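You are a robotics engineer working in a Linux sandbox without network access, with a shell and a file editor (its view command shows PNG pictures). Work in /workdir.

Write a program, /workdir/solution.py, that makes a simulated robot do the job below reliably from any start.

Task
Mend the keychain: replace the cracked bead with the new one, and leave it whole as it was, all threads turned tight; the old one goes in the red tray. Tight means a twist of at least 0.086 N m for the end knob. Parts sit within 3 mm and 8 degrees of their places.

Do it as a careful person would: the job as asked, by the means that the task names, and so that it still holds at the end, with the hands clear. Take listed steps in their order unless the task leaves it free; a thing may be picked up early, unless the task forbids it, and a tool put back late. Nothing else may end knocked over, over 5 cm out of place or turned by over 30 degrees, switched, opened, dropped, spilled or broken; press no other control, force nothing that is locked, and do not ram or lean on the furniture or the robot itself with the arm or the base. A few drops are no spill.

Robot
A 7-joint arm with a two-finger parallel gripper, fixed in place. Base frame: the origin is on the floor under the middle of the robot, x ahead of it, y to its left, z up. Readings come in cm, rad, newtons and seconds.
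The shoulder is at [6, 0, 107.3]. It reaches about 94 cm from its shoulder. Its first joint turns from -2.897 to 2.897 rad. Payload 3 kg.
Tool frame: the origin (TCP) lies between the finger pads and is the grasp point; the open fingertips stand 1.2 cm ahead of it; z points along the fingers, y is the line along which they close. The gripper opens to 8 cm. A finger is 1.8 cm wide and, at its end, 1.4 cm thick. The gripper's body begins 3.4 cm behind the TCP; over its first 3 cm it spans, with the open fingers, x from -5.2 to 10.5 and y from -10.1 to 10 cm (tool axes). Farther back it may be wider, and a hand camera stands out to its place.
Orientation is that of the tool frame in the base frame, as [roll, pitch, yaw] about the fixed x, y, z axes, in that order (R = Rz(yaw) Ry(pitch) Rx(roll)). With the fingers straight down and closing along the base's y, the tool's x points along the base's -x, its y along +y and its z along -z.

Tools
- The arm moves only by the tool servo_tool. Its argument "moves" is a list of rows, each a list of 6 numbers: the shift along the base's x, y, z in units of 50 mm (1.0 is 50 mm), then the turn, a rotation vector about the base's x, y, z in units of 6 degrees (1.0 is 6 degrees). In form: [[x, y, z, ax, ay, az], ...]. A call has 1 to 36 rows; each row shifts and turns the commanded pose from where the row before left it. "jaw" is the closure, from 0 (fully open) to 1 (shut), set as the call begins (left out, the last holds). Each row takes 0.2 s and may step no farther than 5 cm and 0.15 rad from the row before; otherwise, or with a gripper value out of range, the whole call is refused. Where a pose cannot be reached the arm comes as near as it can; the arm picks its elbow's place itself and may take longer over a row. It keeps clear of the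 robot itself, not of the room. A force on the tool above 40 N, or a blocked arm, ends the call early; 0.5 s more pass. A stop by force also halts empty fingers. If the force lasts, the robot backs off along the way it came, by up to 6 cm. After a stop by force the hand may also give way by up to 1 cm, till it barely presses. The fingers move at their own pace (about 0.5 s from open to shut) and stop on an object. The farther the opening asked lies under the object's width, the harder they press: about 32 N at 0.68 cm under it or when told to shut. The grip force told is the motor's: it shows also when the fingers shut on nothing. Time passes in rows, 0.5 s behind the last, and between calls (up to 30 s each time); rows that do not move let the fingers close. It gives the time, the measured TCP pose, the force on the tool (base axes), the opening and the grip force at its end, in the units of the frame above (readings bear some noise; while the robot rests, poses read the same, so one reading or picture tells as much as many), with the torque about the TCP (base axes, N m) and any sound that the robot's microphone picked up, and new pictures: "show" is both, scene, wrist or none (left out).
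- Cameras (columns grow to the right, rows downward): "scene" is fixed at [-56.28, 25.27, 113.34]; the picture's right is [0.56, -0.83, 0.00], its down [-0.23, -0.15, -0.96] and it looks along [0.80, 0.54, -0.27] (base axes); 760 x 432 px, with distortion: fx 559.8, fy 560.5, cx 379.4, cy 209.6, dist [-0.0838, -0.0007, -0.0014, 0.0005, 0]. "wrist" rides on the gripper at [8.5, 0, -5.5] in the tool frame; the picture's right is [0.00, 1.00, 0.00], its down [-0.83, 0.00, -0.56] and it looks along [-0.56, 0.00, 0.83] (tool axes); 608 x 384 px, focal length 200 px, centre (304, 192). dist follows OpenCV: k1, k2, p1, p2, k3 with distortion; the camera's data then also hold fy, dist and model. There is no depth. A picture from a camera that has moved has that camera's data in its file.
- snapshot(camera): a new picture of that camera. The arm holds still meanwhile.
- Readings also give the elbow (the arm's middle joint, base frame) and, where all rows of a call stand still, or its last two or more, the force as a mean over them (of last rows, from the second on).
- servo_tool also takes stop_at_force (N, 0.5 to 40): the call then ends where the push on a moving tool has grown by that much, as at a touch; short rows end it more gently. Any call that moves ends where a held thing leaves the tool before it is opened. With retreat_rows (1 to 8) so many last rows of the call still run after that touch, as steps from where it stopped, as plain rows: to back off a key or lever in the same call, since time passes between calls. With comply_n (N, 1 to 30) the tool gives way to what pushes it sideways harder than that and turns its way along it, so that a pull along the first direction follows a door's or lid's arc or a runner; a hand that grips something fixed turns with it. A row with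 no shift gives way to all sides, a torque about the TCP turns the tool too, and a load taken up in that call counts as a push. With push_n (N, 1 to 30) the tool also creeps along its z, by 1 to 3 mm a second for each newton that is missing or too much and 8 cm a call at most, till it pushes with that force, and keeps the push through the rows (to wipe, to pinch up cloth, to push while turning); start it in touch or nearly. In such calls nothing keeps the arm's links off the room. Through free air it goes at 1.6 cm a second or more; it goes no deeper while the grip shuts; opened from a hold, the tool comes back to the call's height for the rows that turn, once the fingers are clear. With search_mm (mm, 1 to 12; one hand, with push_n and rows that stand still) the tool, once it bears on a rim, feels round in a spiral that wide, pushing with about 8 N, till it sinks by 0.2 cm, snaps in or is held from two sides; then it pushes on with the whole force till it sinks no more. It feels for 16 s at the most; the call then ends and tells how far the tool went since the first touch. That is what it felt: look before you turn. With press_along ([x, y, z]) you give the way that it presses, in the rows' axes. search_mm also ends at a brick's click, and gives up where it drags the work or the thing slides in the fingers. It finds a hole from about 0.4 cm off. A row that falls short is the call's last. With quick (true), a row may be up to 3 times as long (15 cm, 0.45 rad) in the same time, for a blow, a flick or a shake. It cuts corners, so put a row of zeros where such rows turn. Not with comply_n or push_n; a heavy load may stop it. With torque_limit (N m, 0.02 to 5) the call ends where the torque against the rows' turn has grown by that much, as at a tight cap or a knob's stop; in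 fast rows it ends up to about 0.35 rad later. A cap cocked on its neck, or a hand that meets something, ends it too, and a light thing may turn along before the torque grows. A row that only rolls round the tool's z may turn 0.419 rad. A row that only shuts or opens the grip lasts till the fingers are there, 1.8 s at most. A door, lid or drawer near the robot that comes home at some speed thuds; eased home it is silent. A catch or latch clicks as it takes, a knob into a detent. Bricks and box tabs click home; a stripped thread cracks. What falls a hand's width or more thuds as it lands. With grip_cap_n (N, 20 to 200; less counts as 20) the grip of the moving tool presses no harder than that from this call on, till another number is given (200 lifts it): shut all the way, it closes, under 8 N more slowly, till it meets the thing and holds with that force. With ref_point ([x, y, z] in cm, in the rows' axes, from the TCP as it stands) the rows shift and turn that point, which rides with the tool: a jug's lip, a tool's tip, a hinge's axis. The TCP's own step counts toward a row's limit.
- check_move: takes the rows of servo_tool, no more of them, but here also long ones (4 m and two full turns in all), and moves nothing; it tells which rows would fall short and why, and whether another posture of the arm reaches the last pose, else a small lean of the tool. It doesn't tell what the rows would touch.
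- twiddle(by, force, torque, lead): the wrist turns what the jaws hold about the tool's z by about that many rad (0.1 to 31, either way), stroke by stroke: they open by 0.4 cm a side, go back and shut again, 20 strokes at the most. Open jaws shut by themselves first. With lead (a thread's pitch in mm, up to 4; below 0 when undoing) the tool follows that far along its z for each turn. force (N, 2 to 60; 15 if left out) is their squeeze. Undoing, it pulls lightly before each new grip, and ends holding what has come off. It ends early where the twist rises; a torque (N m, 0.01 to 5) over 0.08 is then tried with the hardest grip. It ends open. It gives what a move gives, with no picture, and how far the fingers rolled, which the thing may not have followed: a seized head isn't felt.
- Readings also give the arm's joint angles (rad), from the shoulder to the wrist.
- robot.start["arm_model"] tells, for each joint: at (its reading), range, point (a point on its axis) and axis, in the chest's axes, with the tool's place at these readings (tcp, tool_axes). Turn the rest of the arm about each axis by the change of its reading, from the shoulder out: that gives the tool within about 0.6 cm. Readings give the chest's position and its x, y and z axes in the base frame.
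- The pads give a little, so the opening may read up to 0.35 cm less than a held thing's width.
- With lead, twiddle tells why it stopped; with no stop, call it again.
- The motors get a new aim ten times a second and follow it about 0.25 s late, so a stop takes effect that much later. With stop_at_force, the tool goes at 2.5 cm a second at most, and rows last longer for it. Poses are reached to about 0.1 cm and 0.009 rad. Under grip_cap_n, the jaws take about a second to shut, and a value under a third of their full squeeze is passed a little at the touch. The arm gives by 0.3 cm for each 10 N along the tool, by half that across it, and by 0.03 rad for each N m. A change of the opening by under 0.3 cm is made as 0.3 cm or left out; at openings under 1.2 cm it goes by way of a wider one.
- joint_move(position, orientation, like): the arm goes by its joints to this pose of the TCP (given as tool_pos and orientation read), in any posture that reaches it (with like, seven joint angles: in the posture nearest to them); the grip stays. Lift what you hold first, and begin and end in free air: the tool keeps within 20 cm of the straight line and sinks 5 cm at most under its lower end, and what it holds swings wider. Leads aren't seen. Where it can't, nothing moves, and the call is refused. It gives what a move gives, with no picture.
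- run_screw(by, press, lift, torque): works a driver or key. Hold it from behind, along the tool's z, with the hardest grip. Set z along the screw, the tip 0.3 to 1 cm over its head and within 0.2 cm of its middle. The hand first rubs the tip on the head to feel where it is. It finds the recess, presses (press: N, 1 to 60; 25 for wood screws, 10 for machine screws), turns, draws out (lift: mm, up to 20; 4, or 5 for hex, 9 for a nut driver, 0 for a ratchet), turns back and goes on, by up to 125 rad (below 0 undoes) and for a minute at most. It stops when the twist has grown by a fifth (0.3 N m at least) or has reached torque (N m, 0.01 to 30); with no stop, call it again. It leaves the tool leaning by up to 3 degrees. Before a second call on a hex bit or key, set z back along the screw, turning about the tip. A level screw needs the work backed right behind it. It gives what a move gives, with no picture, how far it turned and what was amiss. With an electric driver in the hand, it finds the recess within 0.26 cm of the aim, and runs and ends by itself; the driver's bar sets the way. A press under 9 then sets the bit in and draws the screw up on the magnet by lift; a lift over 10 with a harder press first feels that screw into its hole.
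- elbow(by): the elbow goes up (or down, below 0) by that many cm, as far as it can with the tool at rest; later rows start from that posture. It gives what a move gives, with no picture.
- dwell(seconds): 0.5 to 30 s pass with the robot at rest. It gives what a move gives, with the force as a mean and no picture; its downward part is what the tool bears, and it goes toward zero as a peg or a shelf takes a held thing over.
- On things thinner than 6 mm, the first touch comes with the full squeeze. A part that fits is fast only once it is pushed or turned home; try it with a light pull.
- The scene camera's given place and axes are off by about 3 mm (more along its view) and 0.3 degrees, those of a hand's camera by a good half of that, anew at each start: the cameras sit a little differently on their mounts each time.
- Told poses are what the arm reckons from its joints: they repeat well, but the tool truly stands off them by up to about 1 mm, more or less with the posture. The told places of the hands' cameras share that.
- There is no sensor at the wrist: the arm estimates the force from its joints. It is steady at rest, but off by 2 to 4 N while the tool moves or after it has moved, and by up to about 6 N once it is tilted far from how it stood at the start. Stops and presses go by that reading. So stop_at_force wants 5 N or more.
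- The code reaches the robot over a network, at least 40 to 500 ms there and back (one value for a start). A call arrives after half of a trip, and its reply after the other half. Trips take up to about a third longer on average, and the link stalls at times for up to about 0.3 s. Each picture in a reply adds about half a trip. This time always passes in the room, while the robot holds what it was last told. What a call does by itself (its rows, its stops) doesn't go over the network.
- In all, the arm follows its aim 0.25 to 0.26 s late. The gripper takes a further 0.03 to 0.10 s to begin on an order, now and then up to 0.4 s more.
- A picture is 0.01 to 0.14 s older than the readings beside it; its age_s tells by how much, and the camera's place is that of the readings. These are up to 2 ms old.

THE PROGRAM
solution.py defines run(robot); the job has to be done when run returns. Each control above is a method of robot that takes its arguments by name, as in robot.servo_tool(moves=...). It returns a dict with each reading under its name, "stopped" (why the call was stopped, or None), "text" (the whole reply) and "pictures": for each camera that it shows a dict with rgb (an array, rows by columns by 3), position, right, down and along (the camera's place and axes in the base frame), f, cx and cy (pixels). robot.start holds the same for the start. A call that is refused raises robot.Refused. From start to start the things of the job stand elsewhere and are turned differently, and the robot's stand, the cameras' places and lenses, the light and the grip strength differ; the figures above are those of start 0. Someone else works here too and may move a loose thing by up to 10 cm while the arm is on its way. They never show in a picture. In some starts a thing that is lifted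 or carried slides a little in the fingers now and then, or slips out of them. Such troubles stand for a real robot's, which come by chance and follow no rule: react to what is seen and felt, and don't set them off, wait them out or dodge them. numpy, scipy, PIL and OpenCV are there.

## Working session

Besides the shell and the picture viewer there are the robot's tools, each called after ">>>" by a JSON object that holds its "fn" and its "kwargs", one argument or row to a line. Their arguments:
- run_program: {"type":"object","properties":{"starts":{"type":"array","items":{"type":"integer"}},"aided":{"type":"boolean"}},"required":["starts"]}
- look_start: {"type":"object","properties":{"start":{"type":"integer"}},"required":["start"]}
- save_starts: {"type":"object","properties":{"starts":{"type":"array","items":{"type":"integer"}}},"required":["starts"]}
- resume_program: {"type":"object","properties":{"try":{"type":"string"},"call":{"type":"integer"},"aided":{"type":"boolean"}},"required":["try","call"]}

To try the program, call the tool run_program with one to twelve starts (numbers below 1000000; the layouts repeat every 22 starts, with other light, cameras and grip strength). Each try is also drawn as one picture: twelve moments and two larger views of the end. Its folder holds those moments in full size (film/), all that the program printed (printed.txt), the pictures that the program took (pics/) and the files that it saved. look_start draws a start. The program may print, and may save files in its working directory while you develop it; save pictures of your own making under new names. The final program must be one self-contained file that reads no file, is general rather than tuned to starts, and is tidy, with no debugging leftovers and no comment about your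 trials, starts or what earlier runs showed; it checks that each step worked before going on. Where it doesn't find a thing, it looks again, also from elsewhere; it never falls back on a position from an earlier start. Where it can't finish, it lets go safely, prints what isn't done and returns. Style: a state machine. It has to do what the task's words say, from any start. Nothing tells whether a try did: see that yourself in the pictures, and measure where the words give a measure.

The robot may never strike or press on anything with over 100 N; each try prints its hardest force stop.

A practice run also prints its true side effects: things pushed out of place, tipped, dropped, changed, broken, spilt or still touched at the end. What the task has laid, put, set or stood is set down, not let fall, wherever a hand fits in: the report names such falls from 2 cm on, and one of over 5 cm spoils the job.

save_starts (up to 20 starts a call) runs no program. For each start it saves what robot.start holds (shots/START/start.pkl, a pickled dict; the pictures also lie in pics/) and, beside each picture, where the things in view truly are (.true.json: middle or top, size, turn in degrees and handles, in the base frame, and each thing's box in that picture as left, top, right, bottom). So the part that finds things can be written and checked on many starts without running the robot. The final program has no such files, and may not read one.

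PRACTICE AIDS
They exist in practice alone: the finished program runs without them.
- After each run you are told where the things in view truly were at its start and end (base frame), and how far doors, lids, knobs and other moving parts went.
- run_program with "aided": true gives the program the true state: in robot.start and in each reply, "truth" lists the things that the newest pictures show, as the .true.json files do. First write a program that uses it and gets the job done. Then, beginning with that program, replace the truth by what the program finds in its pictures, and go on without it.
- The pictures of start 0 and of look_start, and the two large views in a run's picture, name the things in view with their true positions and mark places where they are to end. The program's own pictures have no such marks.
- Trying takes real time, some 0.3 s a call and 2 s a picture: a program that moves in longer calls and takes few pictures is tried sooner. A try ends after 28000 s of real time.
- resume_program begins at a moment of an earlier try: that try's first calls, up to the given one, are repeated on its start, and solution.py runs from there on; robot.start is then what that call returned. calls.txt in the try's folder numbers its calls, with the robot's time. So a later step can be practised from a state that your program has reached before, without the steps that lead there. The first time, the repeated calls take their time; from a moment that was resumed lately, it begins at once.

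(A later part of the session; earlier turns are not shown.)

>>> {"fn": "run_program", "kwargs": {
  "starts": [83,4,5,8,9,10,16,19,20],
  "aided": true
}}

```text
start 83: the program ran to its end; ended at 1061 s after 533 calls; force stops 0; side effects: none; picture: runs/040_start83/film.png
truly, at the start (base frame, cm): small bead middle [17.0, 76.5, 79.5], turned 0.0 degrees; small bead middle [17.0, 76.5, 81.2], turned 0.0 degrees; spacer bead middle [17.0, 76.5, 82.5], turned 0.0 degrees; new bead middle [7.4, 64.6, 75.7], turned -3.0 degrees; small bead middle [17.0, 76.5, 86.0], turned 0.0 degrees; end knob middle [17.0, 76.5, 87.8], turned 0.0 degrees; cracked bead middle [17.0, 76.5, 84.1], turned 0.0 degrees; red tray top [36.0, 75.5, 74.4], turned 0.0 degrees
truly, at the end (base frame, cm): small bead middle [17.0, 76.5, 79.5], turned -3.0 degrees; small bead middle [17.0, 76.5, 81.2], turned -3.0 degrees; spacer bead middle [17.0, 76.5, 82.5], turned -3.0 degrees; new bead middle [17.0, 76.5, 84.1], turned -10.0 degrees; small bead middle [17.0, 76.5, 86.0], turned -18.0 degrees; end knob middle [17.0, 76.5, 87.8], turned -130.0 degrees; cracked bead middle [36.1, 75.6, 75.5], turned 42.0 degrees; red tray top [36.0, 75.5, 74.4], turned 0.0 degrees; keychain bar middle [17.0, 76.5, 81.3], turned -4.0 degrees; large bead middle [7.7, 70.0, 75.7], turned -3.0 degrees; bead peg board middle [-0.6, 67.8, 74.7], turned -3.0 degrees; scrap tray middle [36.0, 75.5, 74.9], turned 0.0 degrees; leaflet middle [7.8, 98.7, 87.3], turned 19.0 degrees
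5 troubles; The keychain is mended.

start 4: the program ran to its end; ended at 1756 s after 923 calls; force stops 0; side effects: none; picture: runs/040_start4/film.png
truly, at the start (base frame, cm): small bead middle [2.0, 71.5, 79.5], turned 0.0 degrees; small bead middle [2.0, 71.5, 81.2], turned 0.0 degrees; spacer bead middle [2.0, 71.5, 82.5], turned 0.0 degrees; new bead middle [-8.7, 59.8, 75.7], turned -6.0 degrees; small bead middle [2.0, 71.5, 86.0], turned 0.0 degrees; end knob middle [2.0, 71.5, 87.8], turned 0.0 degrees; cracked bead middle [2.0, 71.5, 84.1], turned 0.0 degrees; red tray top [21.0, 70.5, 74.4], turned 0.0 degrees
truly, at the end (base frame, cm): small bead middle [2.0, 71.5, 79.5], turned 3.0 degrees; small bead middle [2.0, 71.5, 81.2], turned 3.0 degrees; spacer bead middle [2.0, 71.5, 82.5], turned 3.0 degrees; new bead middle [-44.3, 71.8, 75.2], turned 22.0 degrees; small bead middle [11.6, 78.0, 74.8], turned -3.0 degrees; end knob middle [13.8, 61.1, 74.9], turned -179.0 degrees; cracked bead middle [21.0, 70.5, 75.5], turned 6.0 degrees; red tray top [21.0, 70.5, 74.4], turned 0.0 degrees; keychain bar middle [2.0, 71.5, 81.3], turned 3.0 degrees; large bead middle [-8.1, 65.1, 75.7], turned -6.0 degrees; bead peg board middle [-16.5, 63.4, 74.7], turned -6.0 degrees; scrap tray middle [21.0, 70.5, 74.9], turned 0.0 degrees
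37 troubles; Not done: thread the new bead; thread the pink bead; start the end knob on its t

start 5: the program ran to its end; ended at 1079 s after 535 calls; force stops 0; side effects: none; picture: runs/040_start5/film.png
truly, at the start (base frame, cm): small bead middle [2.0, 66.5, 79.5], turned 0.0 degrees; small bead middle [2.0, 66.5, 81.2], turned 0.0 degrees; spacer bead middle [2.0, 66.5, 82.5], turned 0.0 degrees; new bead middle [-10.6, 59.6, 75.7], turned -4.0 degrees; small bead middle [2.0, 66.5, 86.0], turned 0.0 degrees; end knob middle [2.0, 66.5, 87.8], turned 0.0 degrees; cracked bead middle [2.0, 66.5, 84.1], turned 0.0 degrees; red tray top [21.0, 65.5, 74.4], turned 0.0 degrees; keychain bar middle [2.0, 66.5, 81.3], turned 0.0 degrees; large bead middle [-10.3, 65.0, 75.7], turned -4.0 degrees; bead peg board middle [-18.5, 62.8, 74.7], turned -4.0 degrees
truly, at the end (base frame, cm): small bead middle [2.0, 66.5, 79.5], turned -3.0 degrees; small bead middle [2.0, 66.5, 81.2], turned -3.0 degrees; spacer bead middle [2.0, 66.5, 82.5], turned -4.0 degrees; new bead middle [2.0, 66.5, 84.1], turned -107.0 degrees; small bead middle [2.0, 66.5, 86.0], turned -22.0 degrees; end knob middle [2.0, 66.5, 87.8], turned 22.0 degrees; cracked bead middle [20.9, 65.7, 75.5], turned 6.0 degrees; red tray top [21.0, 65.5, 74.4], turned 0.0 degrees; keychain bar middle [2.0, 66.5, 81.3], turned -4.0 degrees; large bead middle [-10.3, 65.0, 75.7], turned -4.0 degrees; scrap tray middle [21.0, 65.5, 74.9], turned 0.0 degrees; bead peg board middle [-18.5, 62.8, 74.7], turned -4.0 degrees
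5 troubles; The keychain is mended.

start 8: the program ran to its end; ended at 4921 s after 2529 calls; force stops 0; side effects: wj bead top on the floor; picture: runs/040_start8/film.png
truly, at the start (base frame, cm): small bead middle [12.0, 76.5, 79.5], turned 0.0 degrees; small bead middle [12.0, 76.5, 81.2], turned 0.0 degrees; spacer bead middle [12.0, 76.5, 82.5], turned 0.0 degrees; new bead middle [-4.1, 68.9, 75.7], turned 18.0 degrees; small bead middle [12.0, 76.5, 86.0], turned 0.0 degrees; end knob middle [12.0, 76.5, 87.8], turned 0.0 degrees; cracked bead middle [12.0, 76.5, 84.1], turned 0.0 degrees; red tray top [31.0, 75.5, 74.4], turned 0.0 degrees
truly, at the end (base frame, cm): small bead middle [11.9, 76.5, 79.5], turned 9.0 degrees; small bead middle [11.9, 76.5, 81.2], turned 9.0 degrees; spacer bead middle [11.9, 76.5, 82.5], turned 9.0 degrees; new bead middle [11.9, 76.5, 84.1], turned 12.0 degrees; end knob middle [21.4, 76.6, 74.9], turned 171.0 degrees; cracked bead middle [31.2, 75.6, 75.5], turned -3.0 degrees; red tray top [31.0, 75.5, 74.4], turned 0.0 degrees; keychain bar middle [12.0, 76.5, 81.3], turned 0.0 degrees; large bead middle [-5.8, 74.0, 75.7], turned 18.0 degrees; bead peg board middle [-12.6, 68.9, 74.7], turned 18.0 degrees; scrap tray middle [31.0, 75.5, 74.9], turned 0.0 degrees
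33 troubles; Not done: thread the pink bead; start the end knob on its thread; tighten the en

start 9: the program ran to its end; ended at 1939 s after 983 calls; force stops 0; side effects: none; picture: runs/040_start9/film.png
truly, at the start (base frame, cm): small bead middle [12.0, 71.5, 79.5], turned 0.0 degrees; small bead middle [12.0, 71.5, 81.2], turned 0.0 degrees; spacer bead middle [12.0, 71.5, 82.5], turned 0.0 degrees; new bead middle [-3.9, 58.4, 75.7], turned -4.0 degrees; small bead middle [12.0, 71.5, 86.0], turned 0.0 degrees; end knob middle [12.0, 71.5, 87.8], turned 0.0 degrees; cracked bead middle [12.0, 71.5, 84.1], turned 0.0 degrees; red tray top [31.0, 70.5, 74.4], turned 0.0 degrees; large bead middle [-3.5, 63.8, 75.7], turned -4.0 degrees; bead peg board middle [-11.8, 61.6, 74.7], turned -4.0 degrees; keychain bar middle [12.0, 71.5, 81.3], turned 0.0 degrees
truly, at the end (base frame, cm): small bead middle [12.0, 71.4, 79.5], turned 6.0 degrees; small bead middle [12.0, 71.4, 81.2], turned 6.0 degrees; spacer bead middle [12.0, 71.4, 82.5], turned 6.0 degrees; new bead middle [12.0, 71.4, 84.1], turned -34.0 degrees; small bead middle [12.0, 71.4, 86.0], turned -7.0 degrees; end knob middle [12.0, 71.5, 87.8], turned 29.0 degrees; cracked bead middle [28.2, 71.9, 75.5], turned 5.0 degrees; red tray top [30.8, 70.4, 74.4], turned 0.0 degrees; keychain bar middle [12.0, 71.5, 81.3], turned -4.0 degrees; large bead middle [-3.5, 63.8, 75.7], turned -4.0 degrees; bead peg board middle [-11.8, 61.6, 74.7], turned -4.0 degrees; scrap tray middle [30.8, 70.4, 74.9], turned 0.0 degrees
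16 troubles; The keychain is mended.

start 10: the program ran to its end; ended at 990 s after 425 calls; force stops 0; side effects: none; picture: runs/040_start10/film.png
truly, at the start (base frame, cm): small bead middle [17.0, 71.5, 79.5], turned 0.0 degrees; small bead middle [17.0, 71.5, 81.2], turned 0.0 degrees; spacer bead middle [17.0, 71.5, 82.5], turned 0.0 degrees; new bead middle [1.8, 63.8, 75.7], turned -29.0 degrees; small bead middle [17.0, 71.5, 86.0], turned 0.0 degrees; end knob middle [17.0, 71.5, 87.8], turned 0.0 degrees; cracked bead middle [17.0, 71.5, 84.1], turned 0.0 degrees; red tray top [36.0, 70.5, 74.4], turned 0.0 degrees; keychain bar middle [17.0, 71.5, 81.3], turned 0.0 degrees; large bead middle [4.4, 68.6, 75.7], turned -29.0 degrees; scrap tray middle [36.0, 70.5, 74.9], turned 0.0 degrees
truly, at the end (base frame, cm): small bead middle [17.0, 71.5, 79.5], turned -4.0 degrees; small bead middle [17.0, 71.5, 81.2], turned -4.0 degrees; spacer bead middle [17.0, 71.5, 82.5], turned -4.0 degrees; new bead middle [17.0, 71.5, 84.1], turned -40.0 degrees; small bead middle [17.0, 71.5, 86.0], turned -28.0 degrees; end knob middle [17.0, 71.5, 87.8], turned 35.0 degrees; cracked bead middle [36.0, 70.5, 75.5], turned 14.0 degrees; red tray top [36.0, 70.5, 74.4], turned 0.0 degrees; keychain bar middle [17.0, 71.5, 81.3], turned -4.0 degrees; large bead middle [4.4, 68.6, 75.7], turned -29.0 degrees; bead peg board middle [-4.0, 70.1, 74.7], turned -29.0 degrees; scrap tray middle [36.0, 70.5, 74.9], turned 0.0 degrees
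4 troubles; The keychain is mended.

start 16: the program ran to its end; ended at 1149 s after 559 calls; force stops 0; side effects: none; picture: runs/040_start16/film.png
truly, at the start (base frame, cm): small bead middle [12.0, 66.5, 79.5], turned 0.0 degrees; small bead middle [12.0, 66.5, 81.2], turned 0.0 degrees; spacer bead middle [12.0, 66.5, 82.5], turned 0.0 degrees; new bead middle [3.4, 52.7, 75.7], turned 7.0 degrees; small bead middle [12.0, 66.5, 86.0], turned 0.0 degrees; end knob middle [12.0, 66.5, 87.8], turned 0.0 degrees; cracked bead middle [12.0, 66.5, 84.1], turned 0.0 degrees; red tray top [31.0, 65.5, 74.4], turned 0.0 degrees; keychain bar middle [12.0, 66.5, 81.3], turned 0.0 degrees; large bead middle [2.7, 58.1, 75.7], turned 7.0 degrees; bead peg board middle [-5.0, 54.4, 74.7], turned 7.0 degrees; scrap tray middle [31.0, 65.5, 74.9], turned 0.0 degrees
truly, at the end (base frame, cm): small bead middle [12.1, 66.5, 79.5], turned -2.0 degrees; small bead middle [12.1, 66.5, 81.2], turned -2.0 degrees; spacer bead middle [12.1, 66.5, 82.5], turned -2.0 degrees; new bead middle [12.1, 66.5, 84.1], turned 1.0 degrees; small bead middle [12.1, 66.5, 86.0], turned -80.0 degrees; end knob middle [12.0, 66.5, 87.8], turned 115.0 degrees; cracked bead middle [32.0, 65.8, 75.5], turned 5.0 degrees; red tray top [32.4, 65.7, 74.4], turned -4.0 degrees; keychain bar middle [12.0, 66.5, 81.3], turned -4.0 degrees; large bead middle [2.7, 58.1, 75.7], turned 7.0 degrees; bead peg board middle [-5.0, 54.4, 74.7], turned 7.0 degrees; scrap tray middle [32.4, 65.7, 74.9], turned -4.0 degrees; leaflet middle [1.9, 87.0, 87.3], turned 6.0 degrees
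5 troubles; The keychain is mended.

start 19: the program ran to its end; ended at 1121 s after 546 calls; force stops 0; side effects: none; picture: runs/040_start19/film.png
truly, at the start (base frame, cm): small bead middle [2.0, 66.5, 79.5], turned 0.0 degrees; small bead middle [2.0, 66.5, 81.2], turned 0.0 degrees; spacer bead middle [2.0, 66.5, 82.5], turned 0.0 degrees; new bead middle [-10.0, 59.7, 75.7], turned -20.0 degrees; small bead middle [2.0, 66.5, 86.0], turned 0.0 degrees; end knob middle [2.0, 66.5, 87.8], turned 0.0 degrees; cracked bead middle [2.0, 66.5, 84.1], turned 0.0 degrees; red tray top [21.0, 65.5, 74.4], turned 0.0 degrees; scrap tray middle [21.0, 65.5, 74.9], turned 0.0 degrees
truly, at the end (base frame, cm): small bead middle [2.0, 66.5, 79.5], turned -7.0 degrees; small bead middle [2.0, 66.5, 81.2], turned -8.0 degrees; spacer bead middle [2.0, 66.5, 82.5], turned -8.0 degrees; new bead middle [2.0, 66.5, 84.1], turned -64.0 degrees; small bead middle [2.0, 66.5, 86.0], turned 35.0 degrees; end knob middle [2.0, 66.5, 87.8], turned 81.0 degrees; cracked bead middle [21.1, 65.6, 75.5], turned -3.0 degrees; red tray top [21.0, 65.5, 74.4], turned 0.0 degrees; keychain bar middle [2.0, 66.5, 81.3], turned -4.0 degrees; large bead middle [-8.2, 64.8, 75.7], turned -20.0 degrees; scrap tray middle [21.0, 65.5, 74.9], turned 0.0 degrees; bead peg board middle [-16.7, 65.0, 74.7], turned -20.0 degrees
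8 troubles; The keychain is mended.

start 20: the program ran to its end; ended at 7122 s after 3785 calls; force stops 0; side effects: none; picture: runs/040_start20/film.png
truly, at the start (base frame, cm): small bead middle [2.0, 76.5, 79.5], turned 0.0 degrees; small bead middle [2.0, 76.5, 81.2], turned 0.0 degrees; spacer bead middle [2.0, 76.5, 82.5], turned 0.0 degrees; new bead middle [-15.6, 62.3, 75.7], turned -21.0 degrees; small bead middle [2.0, 76.5, 86.0], turned 0.0 degrees; end knob middle [2.0, 76.5, 87.8], turned 0.0 degrees; cracked bead middle [2.0, 76.5, 84.1], turned 0.0 degrees; red tray top [21.0, 75.5, 74.4], turned 0.0 degrees
truly, at the end (base frame, cm): small bead middle [2.0, 76.5, 79.5], turned 3.0 degrees; small bead middle [2.0, 76.5, 81.2], turned 3.0 degrees; spacer bead middle [2.0, 76.5, 82.5], turned 3.0 degrees; new bead middle [2.0, 76.6, 84.1], turned -32.0 degrees; small bead middle [2.0, 76.6, 86.0], turned -28.0 degrees; end knob middle [5.5, 76.7, 75.9], turned 31.0 degrees; cracked bead middle [23.7, 76.9, 75.6], turned -156.0 degrees; red tray top [21.0, 75.5, 74.4], turned 0.0 degrees; keychain bar middle [2.0, 76.5, 81.3], turned 3.0 degrees; large bead middle [-13.6, 67.3, 75.7], turned -21.0 degrees; scrap tray middle [21.0, 75.5, 74.9], turned 0.0 degrees; bead peg board middle [-22.1, 67.8, 74.7], turned -21.0 degrees; leaflet middle [2.8, 97.8, 87.3], turned 9.0 degrees
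37 troubles; Not done: start the end knob on its thread; tighten the end knob; check the keyc
```

```bash
cd /workdir && ls my my/src && cat my/build.sh && cat my/nt.sh && ls -d runs/* 2>/dev/null | tail -15; ls
```

```text
my:
aided.py
anom.py
build.sh
cal.pkl
collect.py
cut.py
delta.pkl
dev.py
ds.py
e1.py
e2.py
e3.py
ev.py
explib.py
fk.py
head.py
inj_drop.py
inj_fall.py
inj_k.py
inj_t.py
inj_tight.py
inj_tray.py
layouts.pkl
lg.py
mont.py
nt.sh
scenes0.png
scenes1.png
sh.py
src
src_026
src_028
src_035
src_037
sub.py
t1.py
t10.py
t11.py
t12.py
t13.py
t14.py
t15.py
t16.py
t17.py
t18.py
t19.py
t2.py
t20.py
t21.py
t22.py
t23.py
t24.py
t25.py
t26.py
t27.py
t28.py
t3.py
t30.py
t31.py
t32.py
t33.py
t34.py
t35.py
t36.py
t37.py
t38.py
t39.py
t4.py
t40.py
t41.py
t42.py
t43.py
t44.py
t45.py
t46.py
t5.py
t6.py
t7.py
t8.py
t9.py
vis0.py
z.png

my/src:
a_vision.py
b_terrain.py
c_arm.py
d_job.py
#!/bin/bash
# build.sh [final | dev [injection file]]
cd /workdir/my
if [ "$1" = final ]; then cat src/[a-d]_*.py > ../solution.py; else cat src/[a-d]_*.py dev.py $2 > ../solution.py; fi
python -m py_compile ../solution.py && wc -l ../solution.py; rm -rf ../__pycache__
#!/bin/bash
# nt.sh RUN a b [pattern]
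awk -F'[][ ]' -v a=$2 -v b=$3 '$2>=a && $2<=b' /workdir/runs/$1/notes.txt | grep -v "seen_on_bar\|let_go\|=> \|pull \|bar_tip\|check_hold\|free_spot" | grep "${4:-.}" | sed 's/Trying to [^:]*://; s/np.float64//g; s/ \+/ /g; s/examine //; s/best_grasp/BG/' | cut -c1-${5:-135}
runs/039_start82
runs/039_start83
runs/039_start84
runs/039_start85
runs/039_start86
runs/039_start87
runs/040_start10
runs/040_start16
runs/040_start19
runs/040_start20
runs/040_start4
runs/040_start5
runs/040_start8
runs/040_start83
runs/040_start9
my
pics
runs
shots
solution.py
start0
```

```bash
cd /workdir && wc -l my/src/*.py && cat my/src/d_job.py | head -450
```

```text
  390 my/src/a_vision.py
  246 my/src/b_terrain.py
  141 my/src/c_arm.py
  775 my/src/d_job.py
 1552 total


# ---------------------------------------------------------------------------------------------
# Finding and handling the parts
# ---------------------------------------------------------------------------------------------

HOVER, OVERVIEW = 17.4, 32.0     # the TCP's heights over the table for a look at the bar, or at all
LYING = (1.0, 1.6, 2.2)          # heights of a loose part's middle over the table
SIDE_STEP = 9.0                  # a carried part is raised and lowered this far beside the bar
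BAR_PIVOT = 2.0                  # height of the point in the holder about which the bar can lean
GRIP_DEPTH = 0.4                 # a part's middle sits this far ahead of the TCP
FINGER_REACH = 1.2               # the fingertips stand this far ahead of the TCP
FINGER_ROOM = 1.4                # the fingers open this much wider than a part
SEARCH = 0.15 * np.array([(0, 0), (1, 0), (-1, 0), (0, 1), (0, -1), (2, 0), (-2, 0)])
SOUND, DAMAGED = 0.02, 0.045     # shares of marks beyond which a bead is surely sound, or damaged


class Hold(NamedTuple):
    """A part in the fingers, with its middle and its axis in the tool frame."""
    part: Part
    centre: np.ndarray
    axis: np.ndarray
    sure: bool                   # well seen and squarely gripped, so that its pose is known


def standing_pitch(part, axis):
    """The pitch at which a part stands upright that has this axis in the tool frame."""
    pitch = np.arctan2(axis[0], -axis[2])
    return (pitch + np.pi / 2) % np.pi - np.pi / 2 if part.reversible else pitch


class Workshop:
    """What the robot knows of the table, and the skills that the steps of the job are made of."""

    def __init__(self, robot):
        self.arm = Arm(robot)
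        self.knob = Part("end knob", "gold", KNOB, 13.8)
        self.pink = Part("pink bead", "pink", SMALL_BEAD, 12.05)
        self.cracked = Part("cracked bead", "teal", LARGE_BEAD, 10.1)
        self.new = Part("new bead", "teal", LARGE_BEAD, 10.1)
        self.purple = Part("purple bead", "purple", SMALL_BEAD, 5.55)
        self.rod = Part("bar's end", "rod", ROD_END, ROD_TOP)
        self.foot = self.terrain = self.hold = None
        self.bar_axis = UP
        self.overview = []
        self.failed_grasps = []
        self.scrapped = False

    # Getting about

    def over_bar(self, height, turn=0.0, pitch=0.0):
        return Pose(self.foot + height * UP, azimuth(self.foot) + turn, pitch)

    def beside_bar(self, point):
        """The pose on the table beside the bar, on a point's side, in which the hand faces it.

        Parts are carried to and from the bar by way of it, and low elsewhere: one that falls
        on an edge of the holder then rolls along the table, and not off its front.
        """
        left = point is not None and azimuth(point) > azimuth(self.foot)
        heading = azimuth(self.foot) + (-1 if left else 1) * np.pi / 2
        return Pose(self.foot - SIDE_STEP * direction(heading), heading).drawn_in()

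    def near_bar(self, part):
        return (part.centre is not None and level_distance(part.centre, self.foot) < 3
                and part.centre[2] > self.foot[2] + 5)

    def travel(self, goal):
        if not self.hold:
            self.arm.lift_elbow()
        route = self.terrain.route(self.arm.pose, goal, self.arm.gap)
        self.arm.follow(route, CARRY if self.hold else FAST)

    def above(self, pose):
        """The lowest pose straight over this one from which the hand can move about."""
        height = self.terrain.safe_height(pose, max(self.arm.gap, 4))
        return pose.at(at_height(pose.position, max(height, pose.position[2])))

    def rise(self):
        self.arm.move(self.above(self.arm.pose), GENTLE)

    # Looking

    def views_from_above(self, offsets):
        """Views from high over the table, at these offsets (ahead, to the left) from the bar."""
        arm, views, heading = self.arm, [], azimuth(self.foot)
        high = self.foot + OVERVIEW * UP
        arm.lift_elbow()
        arm.move(arm.pose.at(at_height(arm.position, high[2])).drawn_in())
        for forward, left in offsets:
            place = high + forward * direction(heading) + left * direction(heading + np.pi / 2)
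            angle, radius = min(azimuth(place), LEFTMOST_HIGH), level_distance(place, SHOULDER)
            arm.move(around_shoulder(angle, radius, high[2])._replace(heading=heading).drawn_in())
            views.append(arm.look())
        return views

    def survey(self, wide=False):
        """Look the table over and map it afresh."""
        offsets = [(-16, 0), (-3, -16), (-3, 16), (-3, 0)]
        if wide:
            offsets = [(-16, -32), (0, -30), (-16, 32), (0, 30)] + offsets
        self.overview = self.views_from_above(offsets)
        self.map_table()

    def map_table(self):
        self.terrain = Terrain(self.foot, self.overview[-1])
        self.terrain.update(self.overview)

    def look_at_bar(self, height=HOVER):
        views = []
        turns = (1.2, 0, -1.2) if self.arm.pose.heading > azimuth(self.foot) else (-1.2, 0, 1.2)
        for turn in turns:
            if level_distance(self.arm.position, self.foot) > 3:
                self.travel(self.over_bar(height + 1, turn))
            self.arm.move(self.over_bar(height, turn))
            views.append(self.arm.look())
        return views

    def seen_on_bar(self, views, part, slack=0.6):
        """Whether the part is on the bar, which may lean; if so, its pose is noted."""
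        pivot, seat = self.foot + BAR_PIVOT * UP, self.foot + part.seat * UP
        in_line = pivot + (part.seat - BAR_PIVOT) * self.bar_axis
        rough = likeliest(views, part, grid(seat, (2.5, 2.5, slack), 0.25))
        guesses = in_line, fit_part(views, part, rough, reach=10).centre
        seen = best_of(fit_part(views, part, centre, unit(centre - pivot)) for centre in guesses)
        if seen.score < 0.33 or abs(seen.centre[2] - seat[2]) > slack + 0.3:
            return False
        part.centre, part.axis = seen.centre, seen.axis
        self.bar_axis = unit(seen.centre - pivot)
        return True

    def clarity(self, part, place):
        """How much of a part shows in its own colour: in the tray, the knob mirrors the red."""
        return 0.5 if part is self.knob and self.terrain.in_tray(place) else 1.0

    def candidates(self, views, part):
        """Places on the table where two or more views show the part's colour, size and shape."""
        places = np.vstack([self.terrain.points + height * UP for height in LYING])
        showing = sum(view.read(view.mask(part.telling_colour), places) for view in views) > 1.5
        if not np.any(showing):
            return []
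        places, found = places[showing], []
        scores = np.sort([roundness(view, part, places) for view in views], axis=0)
        for k in np.argsort(-scores.mean(0)):
            place = places[k]
            if (scores[-2, k] > 0.58 * self.clarity(part, place) and self.terrain.lies_free(place)
                    and level_distance(place, self.foot) > CLAMP_RADIUS
                    and all(level_distance(place, other) > 3 for other in found)):
                found.append(place)
        return found

    def viewpoints(self, point):
        """Up to four poses that show a point from near by and from different sides."""
        options = []
        for heading, beyond, pitch in product(headings(point, 0.35), (0, 6.5, -5), (0, -0.3, 0.4)):
            pose = self.above(Pose(point + beyond * direction(heading) + 3.3 * UP, heading, pitch))
            eye = pose.position + pose.rotation @ self.arm.mount
            sight = unit(point - eye)
            back, _, along = sight @ pose.rotation
            if pose.reachable() and along > 0.6 and back < 0 and self.terrain.in_sight(eye, point):
                options.append((pose, sight, np.linalg.norm(point - eye) + 8 * abs(pitch)))
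        chosen = []
        for _ in range(min(4, len(options))):
            def worth(option):
                apart = min((np.linalg.norm(option[1] - other[1]) for other in chosen), default=1)
                return min(apart, 0.9) / option[2]
            chosen.append(max(options, key=worth))
        poses = sorted((option[0] for option in chosen), key=lambda pose: pose.heading)
        nearer_end = poses and self.arm.pose.heading > (poses[0].heading + poses[-1].heading) / 2
        return poses[::-1] if nearer_end else poses

    def examine(self, part, place):
        """Whether the part lies at rest at or near a place; if so, its pose is noted."""
        for _ in range(3):
            views = []
            for pose in self.viewpoints(at_height(place, self.foot[2] + 1.4)):
                self.travel(pose)
                views.append(self.arm.look())
            self.terrain.update(views)
            found = [(level_distance(p, place), p) for p in self.candidates(views, part)]
            offset, place = min(found, key=lambda pair: pair[0], default=(np.inf, None))
            if offset > 12:
                return False
            if offset > 2:
                continue
            seen = fit_loose_part(views, part, fit_part(views, part, place, reach=10).centre)
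            lying = 0.6 < seen.centre[2] - self.foot[2] < 3.2
            if lying and seen.score > 0.3 * self.clarity(part, place):
                marks = damaged_shares(views, part, seen.centre, seen.axis)
                few, many = np.percentile(marks, (35, 65))
                if (part is self.new and few > DAMAGED) or (part is self.cracked and many < SOUND):
                    return False
                part.centre, part.axis = seen.centre, seen.axis
                self.terrain.occupy(part.centre, part.radius)
                return True
        return False

    def failures_at(self, place):
        return [grasp for grasp in self.failed_grasps if level_distance(grasp.position, place) < 1]

    def locate(self, part):
        """Find a part: where it last was, else on the bar, else on the table or in the tray."""
        self.arm.open(4.5)
        if part.centre is not None and not self.near_bar(part):
            if len(self.failures_at(part.centre)) < 3 and self.examine(part, part.centre):
                return
        replaced = part is self.cracked and self.near_bar(self.new)
        if not replaced and self.seen_on_bar(self.look_at_bar(), part):
            return
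        last = self.foot if part.centre is None else part.centre
        taken = [bead.centre for bead in (self.new, self.cracked)
                 if bead is not part and bead.centre is not None]

        def unlikeliness(place):
            return (level_distance(place, last) + 10 * len(self.failures_at(place))
                    + 100 * any(level_distance(place, other) < 1.5 for other in taken))

        for wide in (False, True):
            self.survey(wide)
            places = sorted(self.candidates(self.overview, part), key=unlikeliness)[:4]
            places.append(self.terrain.tray())
            if any(self.examine(part, place) for place in places if place is not None):
                return
        raise Trouble(f"the {part.name} is nowhere to be seen")

    # Picking up

    def take(self, part):
        """Close on a part and note how it sits in the fingers."""
        self.arm.grip()
        if not 1.3 * part.radius < self.arm.gap < 2.4 * part.radius:
            raise Trouble(f"the fingers missed the {part.name}")
        centre = (part.centre - self.arm.position) @ self.arm.rotation
        axis = part.axis @ self.arm.rotation
        square = abs(axis[1]) < 0.1 and abs(centre[1]) < 0.6 and centre[2] < 0.9
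        sure = square and self.clarity(part, part.centre) == 1
        self.hold = Hold(part, centre * (1, 0, 1), axis, sure)

    def take_off_bar(self, part):
        if part is self.knob:
            raise Trouble("the end knob is on the bar, and may be on its thread")
        self.arm.open(2 * part.radius + FINGER_ROOM)
        grasp = self.beside_bar(self.terrain.tray()).at(part.centre + GRIP_DEPTH * UP)
        self.arm.move(grasp.at(at_height(grasp.position, self.foot[2] + HOVER)))
        if self.arm.feel(grasp, GENTLE):
            raise Trouble(f"the fingers met something over the {part.name}")
        part.axis = UP
        self.take(part)
        self.carry_off_bar()

    def carry_off_bar(self):
        arm, beside = self.arm, self.beside_bar(self.terrain.tray())
        way = [at_height(self.foot, arm.position[2] + 0.3),
               self.foot + HOVER * UP, beside.position + HOVER * UP]
        arm.follow(map(arm.pose.at, way), CARRY)
        self.travel(self.above(beside))

    def best_grasp(self, part):
        """The grasp (pose, opening) that has room and best lets the part be stood upright."""
        terrain, failures = self.terrain, self.failures_at(part.centre)
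        facing_bar = self.beside_bar(part.centre).heading

        def awkwardness(pose):
            axis = part.axis @ pose.rotation
            standing = standing_pitch(part, axis)
            failed = sum(abs(np.sin(pose.heading - other.heading)) < 0.3 for other in failures)
            return (2 * abs(standing - np.clip(standing, *PITCH_RANGE)) + 4 * abs(axis[1])
                    + max(abs(pose.pitch), min(abs(standing), 1)) + 1.5 * failed
                    + 0.08 * abs(pose.heading - facing_bar))

        poses = poses_at(part.centre, np.arange(*PITCH_RANGE, 0.08))
        best_cost, best = np.inf, None
        for least, pose in sorted(zip(map(awkwardness, poses), poses), key=lambda pair: pair[0]):
            # Where it is tight, the hand stands off the middle and a finger sweeps the part along.
            for forward, aside in product((0, -0.3, 0.3, -0.6, 0.6), (0, -1.2, 1.2, -2.4, 2.4)):
                cost = least + abs(forward) + (4 + abs(aside) if aside else 0)
                if cost >= best_cost:
                    continue
                gap = min(2 * (part.radius + abs(aside)) + FINGER_ROOM, 8)
                grasp = pose.at(part.centre + pose.rotation @ (forward, aside, -GRIP_DEPTH))
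                depths, along = terrain.finger_depths(grasp, gap) + 0.05, pose.rotation[:, 2]
                grasp = grasp.at(grasp.position + np.clip(depths.max(), 0, 0.25) * along / along[2])
                clashes = np.clip(depths - 0.25, 0, 2)
                cost += clashes.max() + 20 * clashes.mean()
                if cost >= best_cost or not grasp.reachable() or terrain.meets_tray(grasp, gap):
                    continue
                room = terrain.room(grasp, gap, tight=True)
                cost += max(1.5 - room, 0) + 3 * (terrain.room(grasp, gap) < 0)
                if room >= 0.2 and cost < best_cost:
                    best_cost, best = cost, (grasp, gap)
        return best

    def roll_free(self, part):
        """Work a part out of a tight place with the shut fingers; False if they cannot get at it.

        In the tray they sweep it along just over the rim; elsewhere they press on it and roll it.
        """
        arm, way = self.arm, self.terrain.way_out(part.centre)
        if self.terrain.in_tray(part.centre):
            tips = at_height(part.centre, self.foot[2] + TRAY_RIM + 0.15) - 2.6 * way
            stroke, sink, press = 3.0 * way, 0.0, {}
        else:
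            tips = part.centre + part.extent(part.axis[2]) * UP - 0.5 * way
            stroke, sink, press = 2.5 * way, 0.6, {"push_n": 4, "press_along": [0, 0, -1]}
        poses = poses_at(tips, np.arange(-0.4, 0.6, 0.1))
        poses.sort(key=lambda pose: 3 * abs(pose.pitch) + abs(direction(pose.heading) @ way))
        for pose in poses:
            start = pose.at(tips - FINGER_REACH * pose.rotation[:, 2])
            ends = start, start.at(start.position + stroke - sink * UP)
            if all(end.reachable() and self.terrain.room(end, 0, tight=True) > 0.2 for end in ends):
                break
        else:
            return False
        self.failed_grasps.append(start.at(part.centre))
        arm.open(0)
        self.travel(self.above(start))
        if arm.feel(start.raised(-sink), 0.4) or not press:
            arm.servo([row(stroke / 10, np.zeros(3))] * 10, **press)
        self.rise()
        return True

    def pick_up(self, part):
        if self.near_bar(part):
            return self.take_off_bar(part)
        best = self.best_grasp(part)
        if (best is None or len(self.failures_at(part.centre)) == 2) and self.roll_free(part):
            raise Trouble(f"the {part.name} had to be rolled out of a tight place first")
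        if best is None:
            raise Trouble(f"there is no room for the hand at the {part.name}")
        arm, (grasp, gap) = self.arm, best
        arm.open(gap)
        self.travel(self.above(grasp))
        self.failed_grasps.append(grasp.at(part.centre))
        if arm.position[2] > grasp.position[2] + 5 and arm.feel(grasp.raised(4), GENTLE):
            raise Trouble(f"the hand met something over the {part.name}")
        view = arm.look()
        seen = fit_part([view], part, part.centre, part.axis, spread=(0.03,) * 3)
        gone = seen.score < 0.2 * self.clarity(part, part.centre)
        if gone and self.terrain.in_sight(view.eye, part.centre):
            raise Trouble(f"the {part.name} has moved")
        if arm.feel(grasp, 0.4):
            if arm.position[2] > grasp.position[2] + 1.1:
                raise Trouble(f"the fingers met something beside the {part.name}")
            arm.move(arm.pose.raised(0.1))
        self.take(part)
        if not self.hold.sure:   # a doubtful grasp is good only once the part has come up with it
            self.rise()
        self.failed_grasps.pop()
        self.rise()

    def fetch_upright(self, part, leeway):
        """Get a part well into the fingers, so that it stands upright at a pitch within leeway."""
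        for _ in range(8):
            self.locate(part)
            self.pick_up(part)
            _, centre, axis, sure = self.hold
            if sure and max(abs(standing_pitch(part, axis)), abs(centre[0]) - 0.15) <= leeway:
                return
            self.set_aside()
        raise Trouble(f"the {part.name} does not stay upright")

    # Putting down

    def check_hold(self):
        """See how far the held part has slid down in the fingers."""
        part, centre, axis, _ = self.hold
        view, rotation = self.arm.look(), self.arm.rotation
        centre, axis = self.arm.position + rotation @ centre, rotation @ axis
        seen = best_of(fit_part([view], part, centre - slid * UP, axis, spread=(0.01, 0.01, 0.5))
                       for slid in (0, 0.4, 0.8))
        if self.arm.gap < part.radius:
            raise Trouble(f"the {part.name} has left the fingers")
        if seen.score > 0.25 and seen.centre[2] < centre[2]:
            self.hold = self.hold._replace(centre=(seen.centre - self.arm.position) @ rotation)

    def holding_at(self, centre, heading, pitch):
        """The pose that brings the held part's middle to a point."""
        pose = Pose(centre, heading, pitch)
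        return pose.at(centre - pose.rotation @ self.hold.centre)

    def let_go(self):
        part, centre, axis, _ = self.hold
        part.centre = self.arm.position + self.arm.rotation @ centre
        part.axis = self.arm.rotation @ axis
        self.hold = None
        self.arm.open(2 * part.radius + FINGER_ROOM)

    def lower_onto(self, ground, heading, pitch):
        """Lower the held part until it or the fingertips rest on the ground there, and let go."""
        self.travel(self.above(self.holding_at(ground + 3 * UP, heading, pitch)))
        part, _, axis, _ = self.hold
        height = part.extent(-(Pose(ground, heading, pitch).rotation @ axis)[2])
        resting = self.holding_at(ground + height * UP, heading, pitch)
        self.arm.move(resting.raised(1.2), GENTLE)
        if not self.arm.feel(resting.raised(-1.2)):
            raise Trouble(f"the {part.name} found no ground")
        self.let_go()
        self.terrain.occupy(part.centre, part.radius)
        self.rise()

    def free_spot(self, pitch):
        """A roomy place on the table, near the hand and off the way to the bar, and a heading."""
        terrain = self.terrain
        ahead, aside = np.moveaxis(np.abs((terrain.points - self.foot) @ terrain.frame.T), -1, 0)
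        wishes = ((6, terrain.elbow_room, 4.5),                    # weight, room, least room
                  (1.5, terrain.edge_room, 14),
                  (3, np.hypot(ahead, aside), 12),
                  (3, aside, SIDE_STEP),
                  (4, np.hypot(ahead, aside - SIDE_STEP), 5))
        cost = level_distance(terrain.points, self.arm.position)
        cost += sum(weight * np.maximum(least - room, 0) for weight, room, least in wishes)
        usable = (terrain.elbow_room > 2.5)[::2, ::2]
        present = self.arm.pose.heading
        for ground in terrain.points[::2, ::2][usable][np.argsort(cost[::2, ::2][usable])[:400]]:
            for heading in sorted(headings(ground, 0.3), key=lambda h: abs(h - present)):
                poses = [Pose(ground + 1.5 * UP, heading + turn, lean)
                         for turn in (0, -0.2, 0.2) for lean in {pitch, 0}]
                if all(pose.reachable() and terrain.room(pose) > 2 for pose in poses):
                    return ground, heading
        raise Trouble("there is no free place on the table")

    def set_aside(self):
        """Put the held part on the table, as nearly upright as the hand can turn it."""
        pitch = np.clip(standing_pitch(self.hold.part, self.hold.axis), *PITCH_RANGE)
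        for _ in range(4):
            ground, heading = self.free_spot(pitch)
            self.travel(self.above(Pose(ground + 6 * UP, heading)))
            if self.terrain.shows_bare(self.arm.look(), ground, 2.2):
                return self.lower_onto(ground, heading, pitch)
            self.terrain.occupy(ground, 2.2)
        raise Trouble("the free places on the table keep filling up")

    def set_down_here(self):
        self.arm.feel(self.arm.pose.at(at_height(self.arm.position, self.foot[2])), 0.4)
        self.let_go()

    def offers(self, tip, turn=None):
        """Lower the held part on the bar's tip, a little aside each time; yields the depth."""
        part, beside = self.hold.part, self.beside_bar(self.arm.position)
        heading = beside.heading if turn is None else azimuth(self.foot) + turn
        pitch = standing_pitch(part, self.hold.axis)
        self.travel(self.above(beside))
        self.travel(Pose(beside.position + HOVER * UP, heading, pitch))
        sides = np.array([direction(heading), direction(heading + np.pi / 2)])
        for entrance in tip + part.half_height * UP + SEARCH @ sides:
            self.check_hold()
            over = self.holding_at(entrance, heading, pitch)
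            self.arm.move(over.raised(0.5), CARRY)
            self.arm.feel(over.raised(-0.75))
            yield over.position[2] - self.arm.position[2]
```

```bash
cd /workdir && sed -n 450,780p my/src/d_job.py
```

```text
            yield over.position[2] - self.arm.position[2]
            self.arm.move(over.raised(0.8), GENTLE)
        raise Trouble(f"the {part.name} does not go on the bar")


# ---------------------------------------------------------------------------------------------
# The job
# ---------------------------------------------------------------------------------------------

STROKE = 4.8                     # a turn of the wrist from one end of its range to the other
THREAD_PITCH = 0.07
TIGHT = 0.125                    # N m
ATTEMPTS = 15


class State(Enum):
    FIND = "find the keychain"
    UNSCREW = "unscrew the end knob"
    PARK_KNOB = "put the end knob aside"
    PARK_PINK = "put the pink bead aside"
    SCRAP = "put the cracked bead in the red tray"
    THREAD_NEW = "thread the new bead"
    THREAD_PINK = "thread the pink bead"
    SCREW_ON = "start the end knob on its thread"
    TIGHTEN = "tighten the end knob"
    INSPECT = "check the keychain"
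    DONE = "done"


class Job(Workshop):
    """One method for each state; it checks its own work and returns the next state."""

    def run(self):
        steps = {
            State.FIND: self.find,
            State.UNSCREW: self.unscrew,
            State.PARK_KNOB: self.park_knob,
            State.PARK_PINK: self.park_pink,
            State.SCRAP: self.scrap,
            State.THREAD_NEW: self.thread_new,
            State.THREAD_PINK: self.thread_pink,
            State.SCREW_ON: self.screw_on,
            State.TIGHTEN: self.tighten,
            State.INSPECT: self.inspect,
        }
        state, visits = State.FIND, Counter()
        while state is not State.DONE and visits[state] < ATTEMPTS:
            visits[state] += 1
            try:
                state = steps[state]()
            except (Trouble, self.arm.robot.Refused) as trouble:
                print(f"Trying to {state.value}: {trouble}")
                self.recover()
        self.withdraw()
        left = [step.value for step in list(State)[list(State).index(state):-1]]
        print("Not done: " + "; ".join(left) if left else "The keychain is mended.")

    def recover(self):
        """End with empty fingers, clear of everything."""
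        if self.terrain is None:
            return
        for put_down in (self.set_aside, self.set_aside, self.set_down_here):
            try:
                if self.hold and self.arm.gap > self.hold.part.radius:
                    self.rise()
                    put_down()
                elif self.hold:
                    self.let_go()
                self.arm.open(4)
                return self.rise()
            except (Trouble, self.arm.robot.Refused) as trouble:
                print(f"While getting clear: {trouble}")

    def withdraw(self):
        if self.foot is not None:
            with suppress(Trouble, self.arm.robot.Refused):
                self.views_from_above([(-16, 0)])

    def find(self):
        arm, others = self.arm, (self.knob, self.cracked, self.purple)
        self.terrain = None
        arm.open(8)
        arm.come_to_front()
        arm.balance_white()
        views = []
        for turn in (0, -0.4, 0.4, -0.9, 0.9, -1.4):
            arm.move(around_shoulder(FRONT + turn, LOOKOUT_RADIUS, LOOKOUT_HEIGHT))
            views.append(arm.look())
            self.foot = find_keychain(views[-2:], self.pink, others)
            if self.foot is not None and len(views) > 1:
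                break
        else:
            raise Trouble("no keychain in sight")
        self.survey()
        arm.calibrate(self.overview + views)
        self.foot = find_keychain(self.overview, self.pink, others)
        if self.foot is None:
            raise Trouble("what looked like the keychain is not to be seen from above")
        for height in (HOVER + 3, HOVER):
            views = self.look_at_bar(height)
            if not self.seen_on_bar(views, self.knob, slack=2.5):
                raise Trouble("the end knob is not to be seen")
            self.foot, self.bar_axis = self.knob.centre - self.knob.seat * UP, UP
        if not all(self.seen_on_bar(views, part) for part in (self.pink, self.cracked)):
            raise Trouble("the keychain does not look as it should")
        self.foot = np.mean([p.centre - p.seat * UP for p in (self.knob, self.pink)], axis=0)
        self.map_table()
        self.new.centre = next(iter(self.candidates(self.overview, self.new)), None)
        return State.UNSCREW

    def pull(self, by=0.45):
        """Lift the gripped knob a little; how far it rose, and how far the two beads under it."""
        teal = self.new if self.near_bar(self.new) else self.cracked

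        def height(view, part):
            return best_of(fit_part([view], part, part.centre + lift * UP, spread=(0.02, 0.02, 0.5))
                           for lift in (0, by)).centre[2]

        before = self.arm.look()
        self.arm.move(self.arm.pose.raised(by), GENTLE)
        after = self.arm.look()
        return [height(after, part) - height(before, part) for part in (self.knob, self.pink, teal)]

    def unscrew(self):
        arm, knob = self.arm, self.knob
        views = self.look_at_bar()
        if not self.seen_on_bar(views, knob):
            return State.PARK_KNOB
        start = self.over_bar(0, TURN_RANGE[0] + 0.1).at(knob.centre + 0.3 * UP)
        arm.move(start.raised(3))
        arm.open(2 * knob.radius + FINGER_ROOM)
        for _ in range(16):
            arm.move(start, GENTLE)
            self.take(knob)
            hold, self.hold = self.hold, None
            arm.roll(-STROKE)
            gripped = arm.pose
            knob_rise, *bead_rises = self.pull()
            if knob_rise > 0.2 and max(bead_rises) < 0.15:
                self.hold = hold
                self.carry_off_bar()
                return State.PARK_KNOB
            arm.move(gripped, GENTLE)
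            arm.open(2 * knob.radius + FINGER_ROOM)
            arm.roll(STROKE)
            start = start.raised(THREAD_PITCH * STROKE / (2 * np.pi))
            knob.centre = start.position - 0.3 * UP
        raise Trouble("the knob does not come off")

    def park(self, part):
        for _ in range(7):
            if self.hold:
                self.set_aside()
                self.travel(self.arm.pose.raised(1.5))
                seen = fit_part([self.arm.look()], part, part.centre, spread=(0.1, 0.1, 0.05))
                if seen.score > 0.7 and part.axis[2] ** 2 > 0.9:
                    return
            self.locate(part)
            on_table = not self.near_bar(part) and not self.terrain.in_tray(part.centre)
            if on_table and part.axis[2] > 0.95:
                return
            self.pick_up(part)
        raise Trouble(f"the {part.name} does not stay put")

    def park_knob(self):
        knob = self.knob
        if not self.hold and self.near_bar(knob) and self.seen_on_bar(self.look_at_bar(), knob):
            return State.UNSCREW
        self.park(knob)
        return State.SCREW_ON if self.near_bar(self.new) else State.PARK_PINK

    def park_pink(self):
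        self.park(self.pink)
        return State.SCRAP

    def scrap(self):
        bead = self.cracked
        for wide in (False, True):
            if self.terrain.tray() is None:
                self.survey(wide)
        self.locate(bead)
        lodged = len(self.failures_at(bead.centre)) > 2
        if self.terrain.in_tray(bead.centre) and (self.scrapped or lodged):
            return State.THREAD_NEW
        self.pick_up(bead)
        for _ in range(4):
            ground = self.terrain.tray()
            if ground is None:
                break
            pose = self.tray_pose(ground)
            self.travel(self.above(pose.raised(5)))
            self.terrain.update([self.arm.look()])
            now = self.terrain.tray()
            if now is not None and level_distance(now, ground) < 1.5:
                self.lower_onto(ground, pose.heading, pose.pitch)
                self.scrapped = True
                return State.SCRAP
        raise Trouble("the red tray is not where it was seen")

    def tray_pose(self, ground):
        upright, present = standing_pitch(self.hold.part, self.hold.axis), self.arm.pose.heading
        poses = [self.holding_at(ground + 1.2 * UP, heading, pitch)
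                 for heading in headings(ground, 0.2) for pitch in np.arange(-0.4, 0.75, 0.1)]
        poses.sort(key=lambda p: abs(p.pitch - upright) + 0.05 * abs(p.heading - present))
        for pose in poses:
            if pose.reachable() and self.terrain.room(pose.raised(-0.3)) > 1.5:
                return pose
        raise Trouble("there is no room for the hand at the red tray")

    def bar_tip(self, views):
        """The tip of the bar, which is in line with the topmost bead that is seen on it."""
        pivot, tip = self.foot + BAR_PIVOT * UP, self.foot + ROD_TOP * UP
        span, lowest = 2.5, self.new.seat
        bead = next((bead for bead in (self.pink, self.new) if self.seen_on_bar(views, bead)), None)
        if bead:
            tip = at_height(pivot + (ROD_TOP - BAR_PIVOT) * self.bar_axis, tip[2])
            span, lowest = 0.3, bead.seat + bead.half_height + 0.2
        tips = grid(tip, (span, span, 0), 0.05)
        seen = find_rod(views, self.rod, pivot, tips, self.foot[2] + lowest)
        if seen.score < 0.3 and not bead:
            raise Trouble("the bar's tip is not to be seen")
        return tip if seen.score < 0.3 else seen.centre

    def thread(self, bead):
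        """True once the bead is seen in its place; else it is fetched and put on."""
        self.arm.open(4.5)
        views = self.look_at_bar()
        if self.seen_on_bar(views, bead):
            return True
        tip = self.bar_tip(views)
        self.fetch_upright(bead, leeway=0.33)
        next(depth for depth in self.offers(tip) if depth > 0.55)
        pose = self.arm.pose
        seated = self.holding_at(self.foot + bead.seat * UP, pose.heading, pose.pitch)
        for _ in range(3):       # a touch well over the seat is a snag, or noise
            self.arm.feel(seated.raised(-0.25), 0.3)
            if self.arm.position[2] < seated.position[2] + 0.8:
                break
        self.let_go()
        self.rise()
        return False

    def thread_new(self):
        return State.THREAD_PINK if self.thread(self.new) else State.THREAD_NEW

    def thread_pink(self):
        return State.SCREW_ON if self.thread(self.pink) else State.THREAD_PINK

    def screw_on(self):
        arm, knob = self.arm, self.knob
        arm.open(4.5)
        views = self.look_at_bar()
        if self.seen_on_bar(views, knob):
            return State.TIGHTEN
        tip = self.bar_tip(views)
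        self.fetch_upright(knob, leeway=0.03)
        for _ in self.offers(tip, TURN_RANGE[1] - 0.1):
            hold, self.hold = self.hold, None              # it may now be caught on the thread
            knob.centre = arm.position + arm.rotation @ hold.centre
            arm.move(arm.pose.raised(-0.1), CREEP)
            arm.roll(STROKE)
            started = arm.pose
            knob_rise, *bead_rises = self.pull()
            if knob_rise < 0.2 or max(bead_rises) > 0.15:
                arm.move(started.raised(0.05), GENTLE)
                arm.open(2 * knob.radius + FINGER_ROOM)
                self.rise()
                return State.TIGHTEN
            self.hold = hold

    def grip_knob(self, turn, force=GRIP_FORCE):
        """Take hold of the knob on the bar, and stand the bar straight with it."""
        arm, knob = self.arm, self.knob
        grasp = self.over_bar(0, turn).at(knob.centre + 0.3 * UP)
        arm.move(grasp.raised(3))
        arm.open(2 * knob.radius + FINGER_ROOM)
        arm.move(grasp, GENTLE)
        arm.grip(force)
        if not 1.3 * knob.radius < arm.gap < 2.4 * knob.radius:
            raise Trouble("the fingers missed the end knob")
        arm.move(grasp.at(at_height(self.foot, grasp.position[2])), CREEP)

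    def tighten(self):
        arm, knob = self.arm, self.knob
        arm.open(4.5)
        if not self.seen_on_bar(self.look_at_bar(), knob):
            return State.SCREW_ON
        self.grip_knob(0)
        for _ in range(8):
            arm.note(arm.robot.twiddle(by=12, force=20, lead=10 * THREAD_PITCH, torque=TIGHT))
            stop, rolled = arm.reply["stopped"], abs(arm.reply["fingers rolled"])
            if stop and "torque" not in stop:
                raise Trouble(stop)
            height = max(arm.position[2] - self.foot[2], knob.seat + 0.3)
            arm.move(arm.pose.at(self.foot + height * UP), GENTLE)
            if stop and rolled < 1:
                break
        else:                    # it has missed the thread, and has to be put on anew
            self.rise()
            return State.UNSCREW
        arm.move(self.over_bar(knob.seat + 0.3, 0.25))
        arm.grip(20)             # a last short twist, which the slipping of the pads keeps gentle
        arm.move(self.over_bar(knob.seat + 0.3, -0.25))
        arm.open(4.5)
        self.rise()
        return State.INSPECT

    def inspect(self):
        views = self.look_at_bar()
        for part in (self.new, self.pink, self.knob):
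            if not self.seen_on_bar(views, part):
                raise Trouble(f"the {part.name} is not seen in its place")
        if self.knob.centre[2] - self.foot[2] > self.knob.seat + 0.18:      # jammed on the way
            return State.UNSCREW
        if level_distance(self.knob.centre, self.foot) > 0.4:
            self.grip_knob(0)
            self.arm.open(4.5)
            self.rise()
            return State.INSPECT
        self.survey()
        scrapped = any(map(self.terrain.in_tray, self.candidates(self.overview, self.cracked)))
        return State.DONE if scrapped else State.SCRAP


def run(robot):
    Job(robot).run()
```

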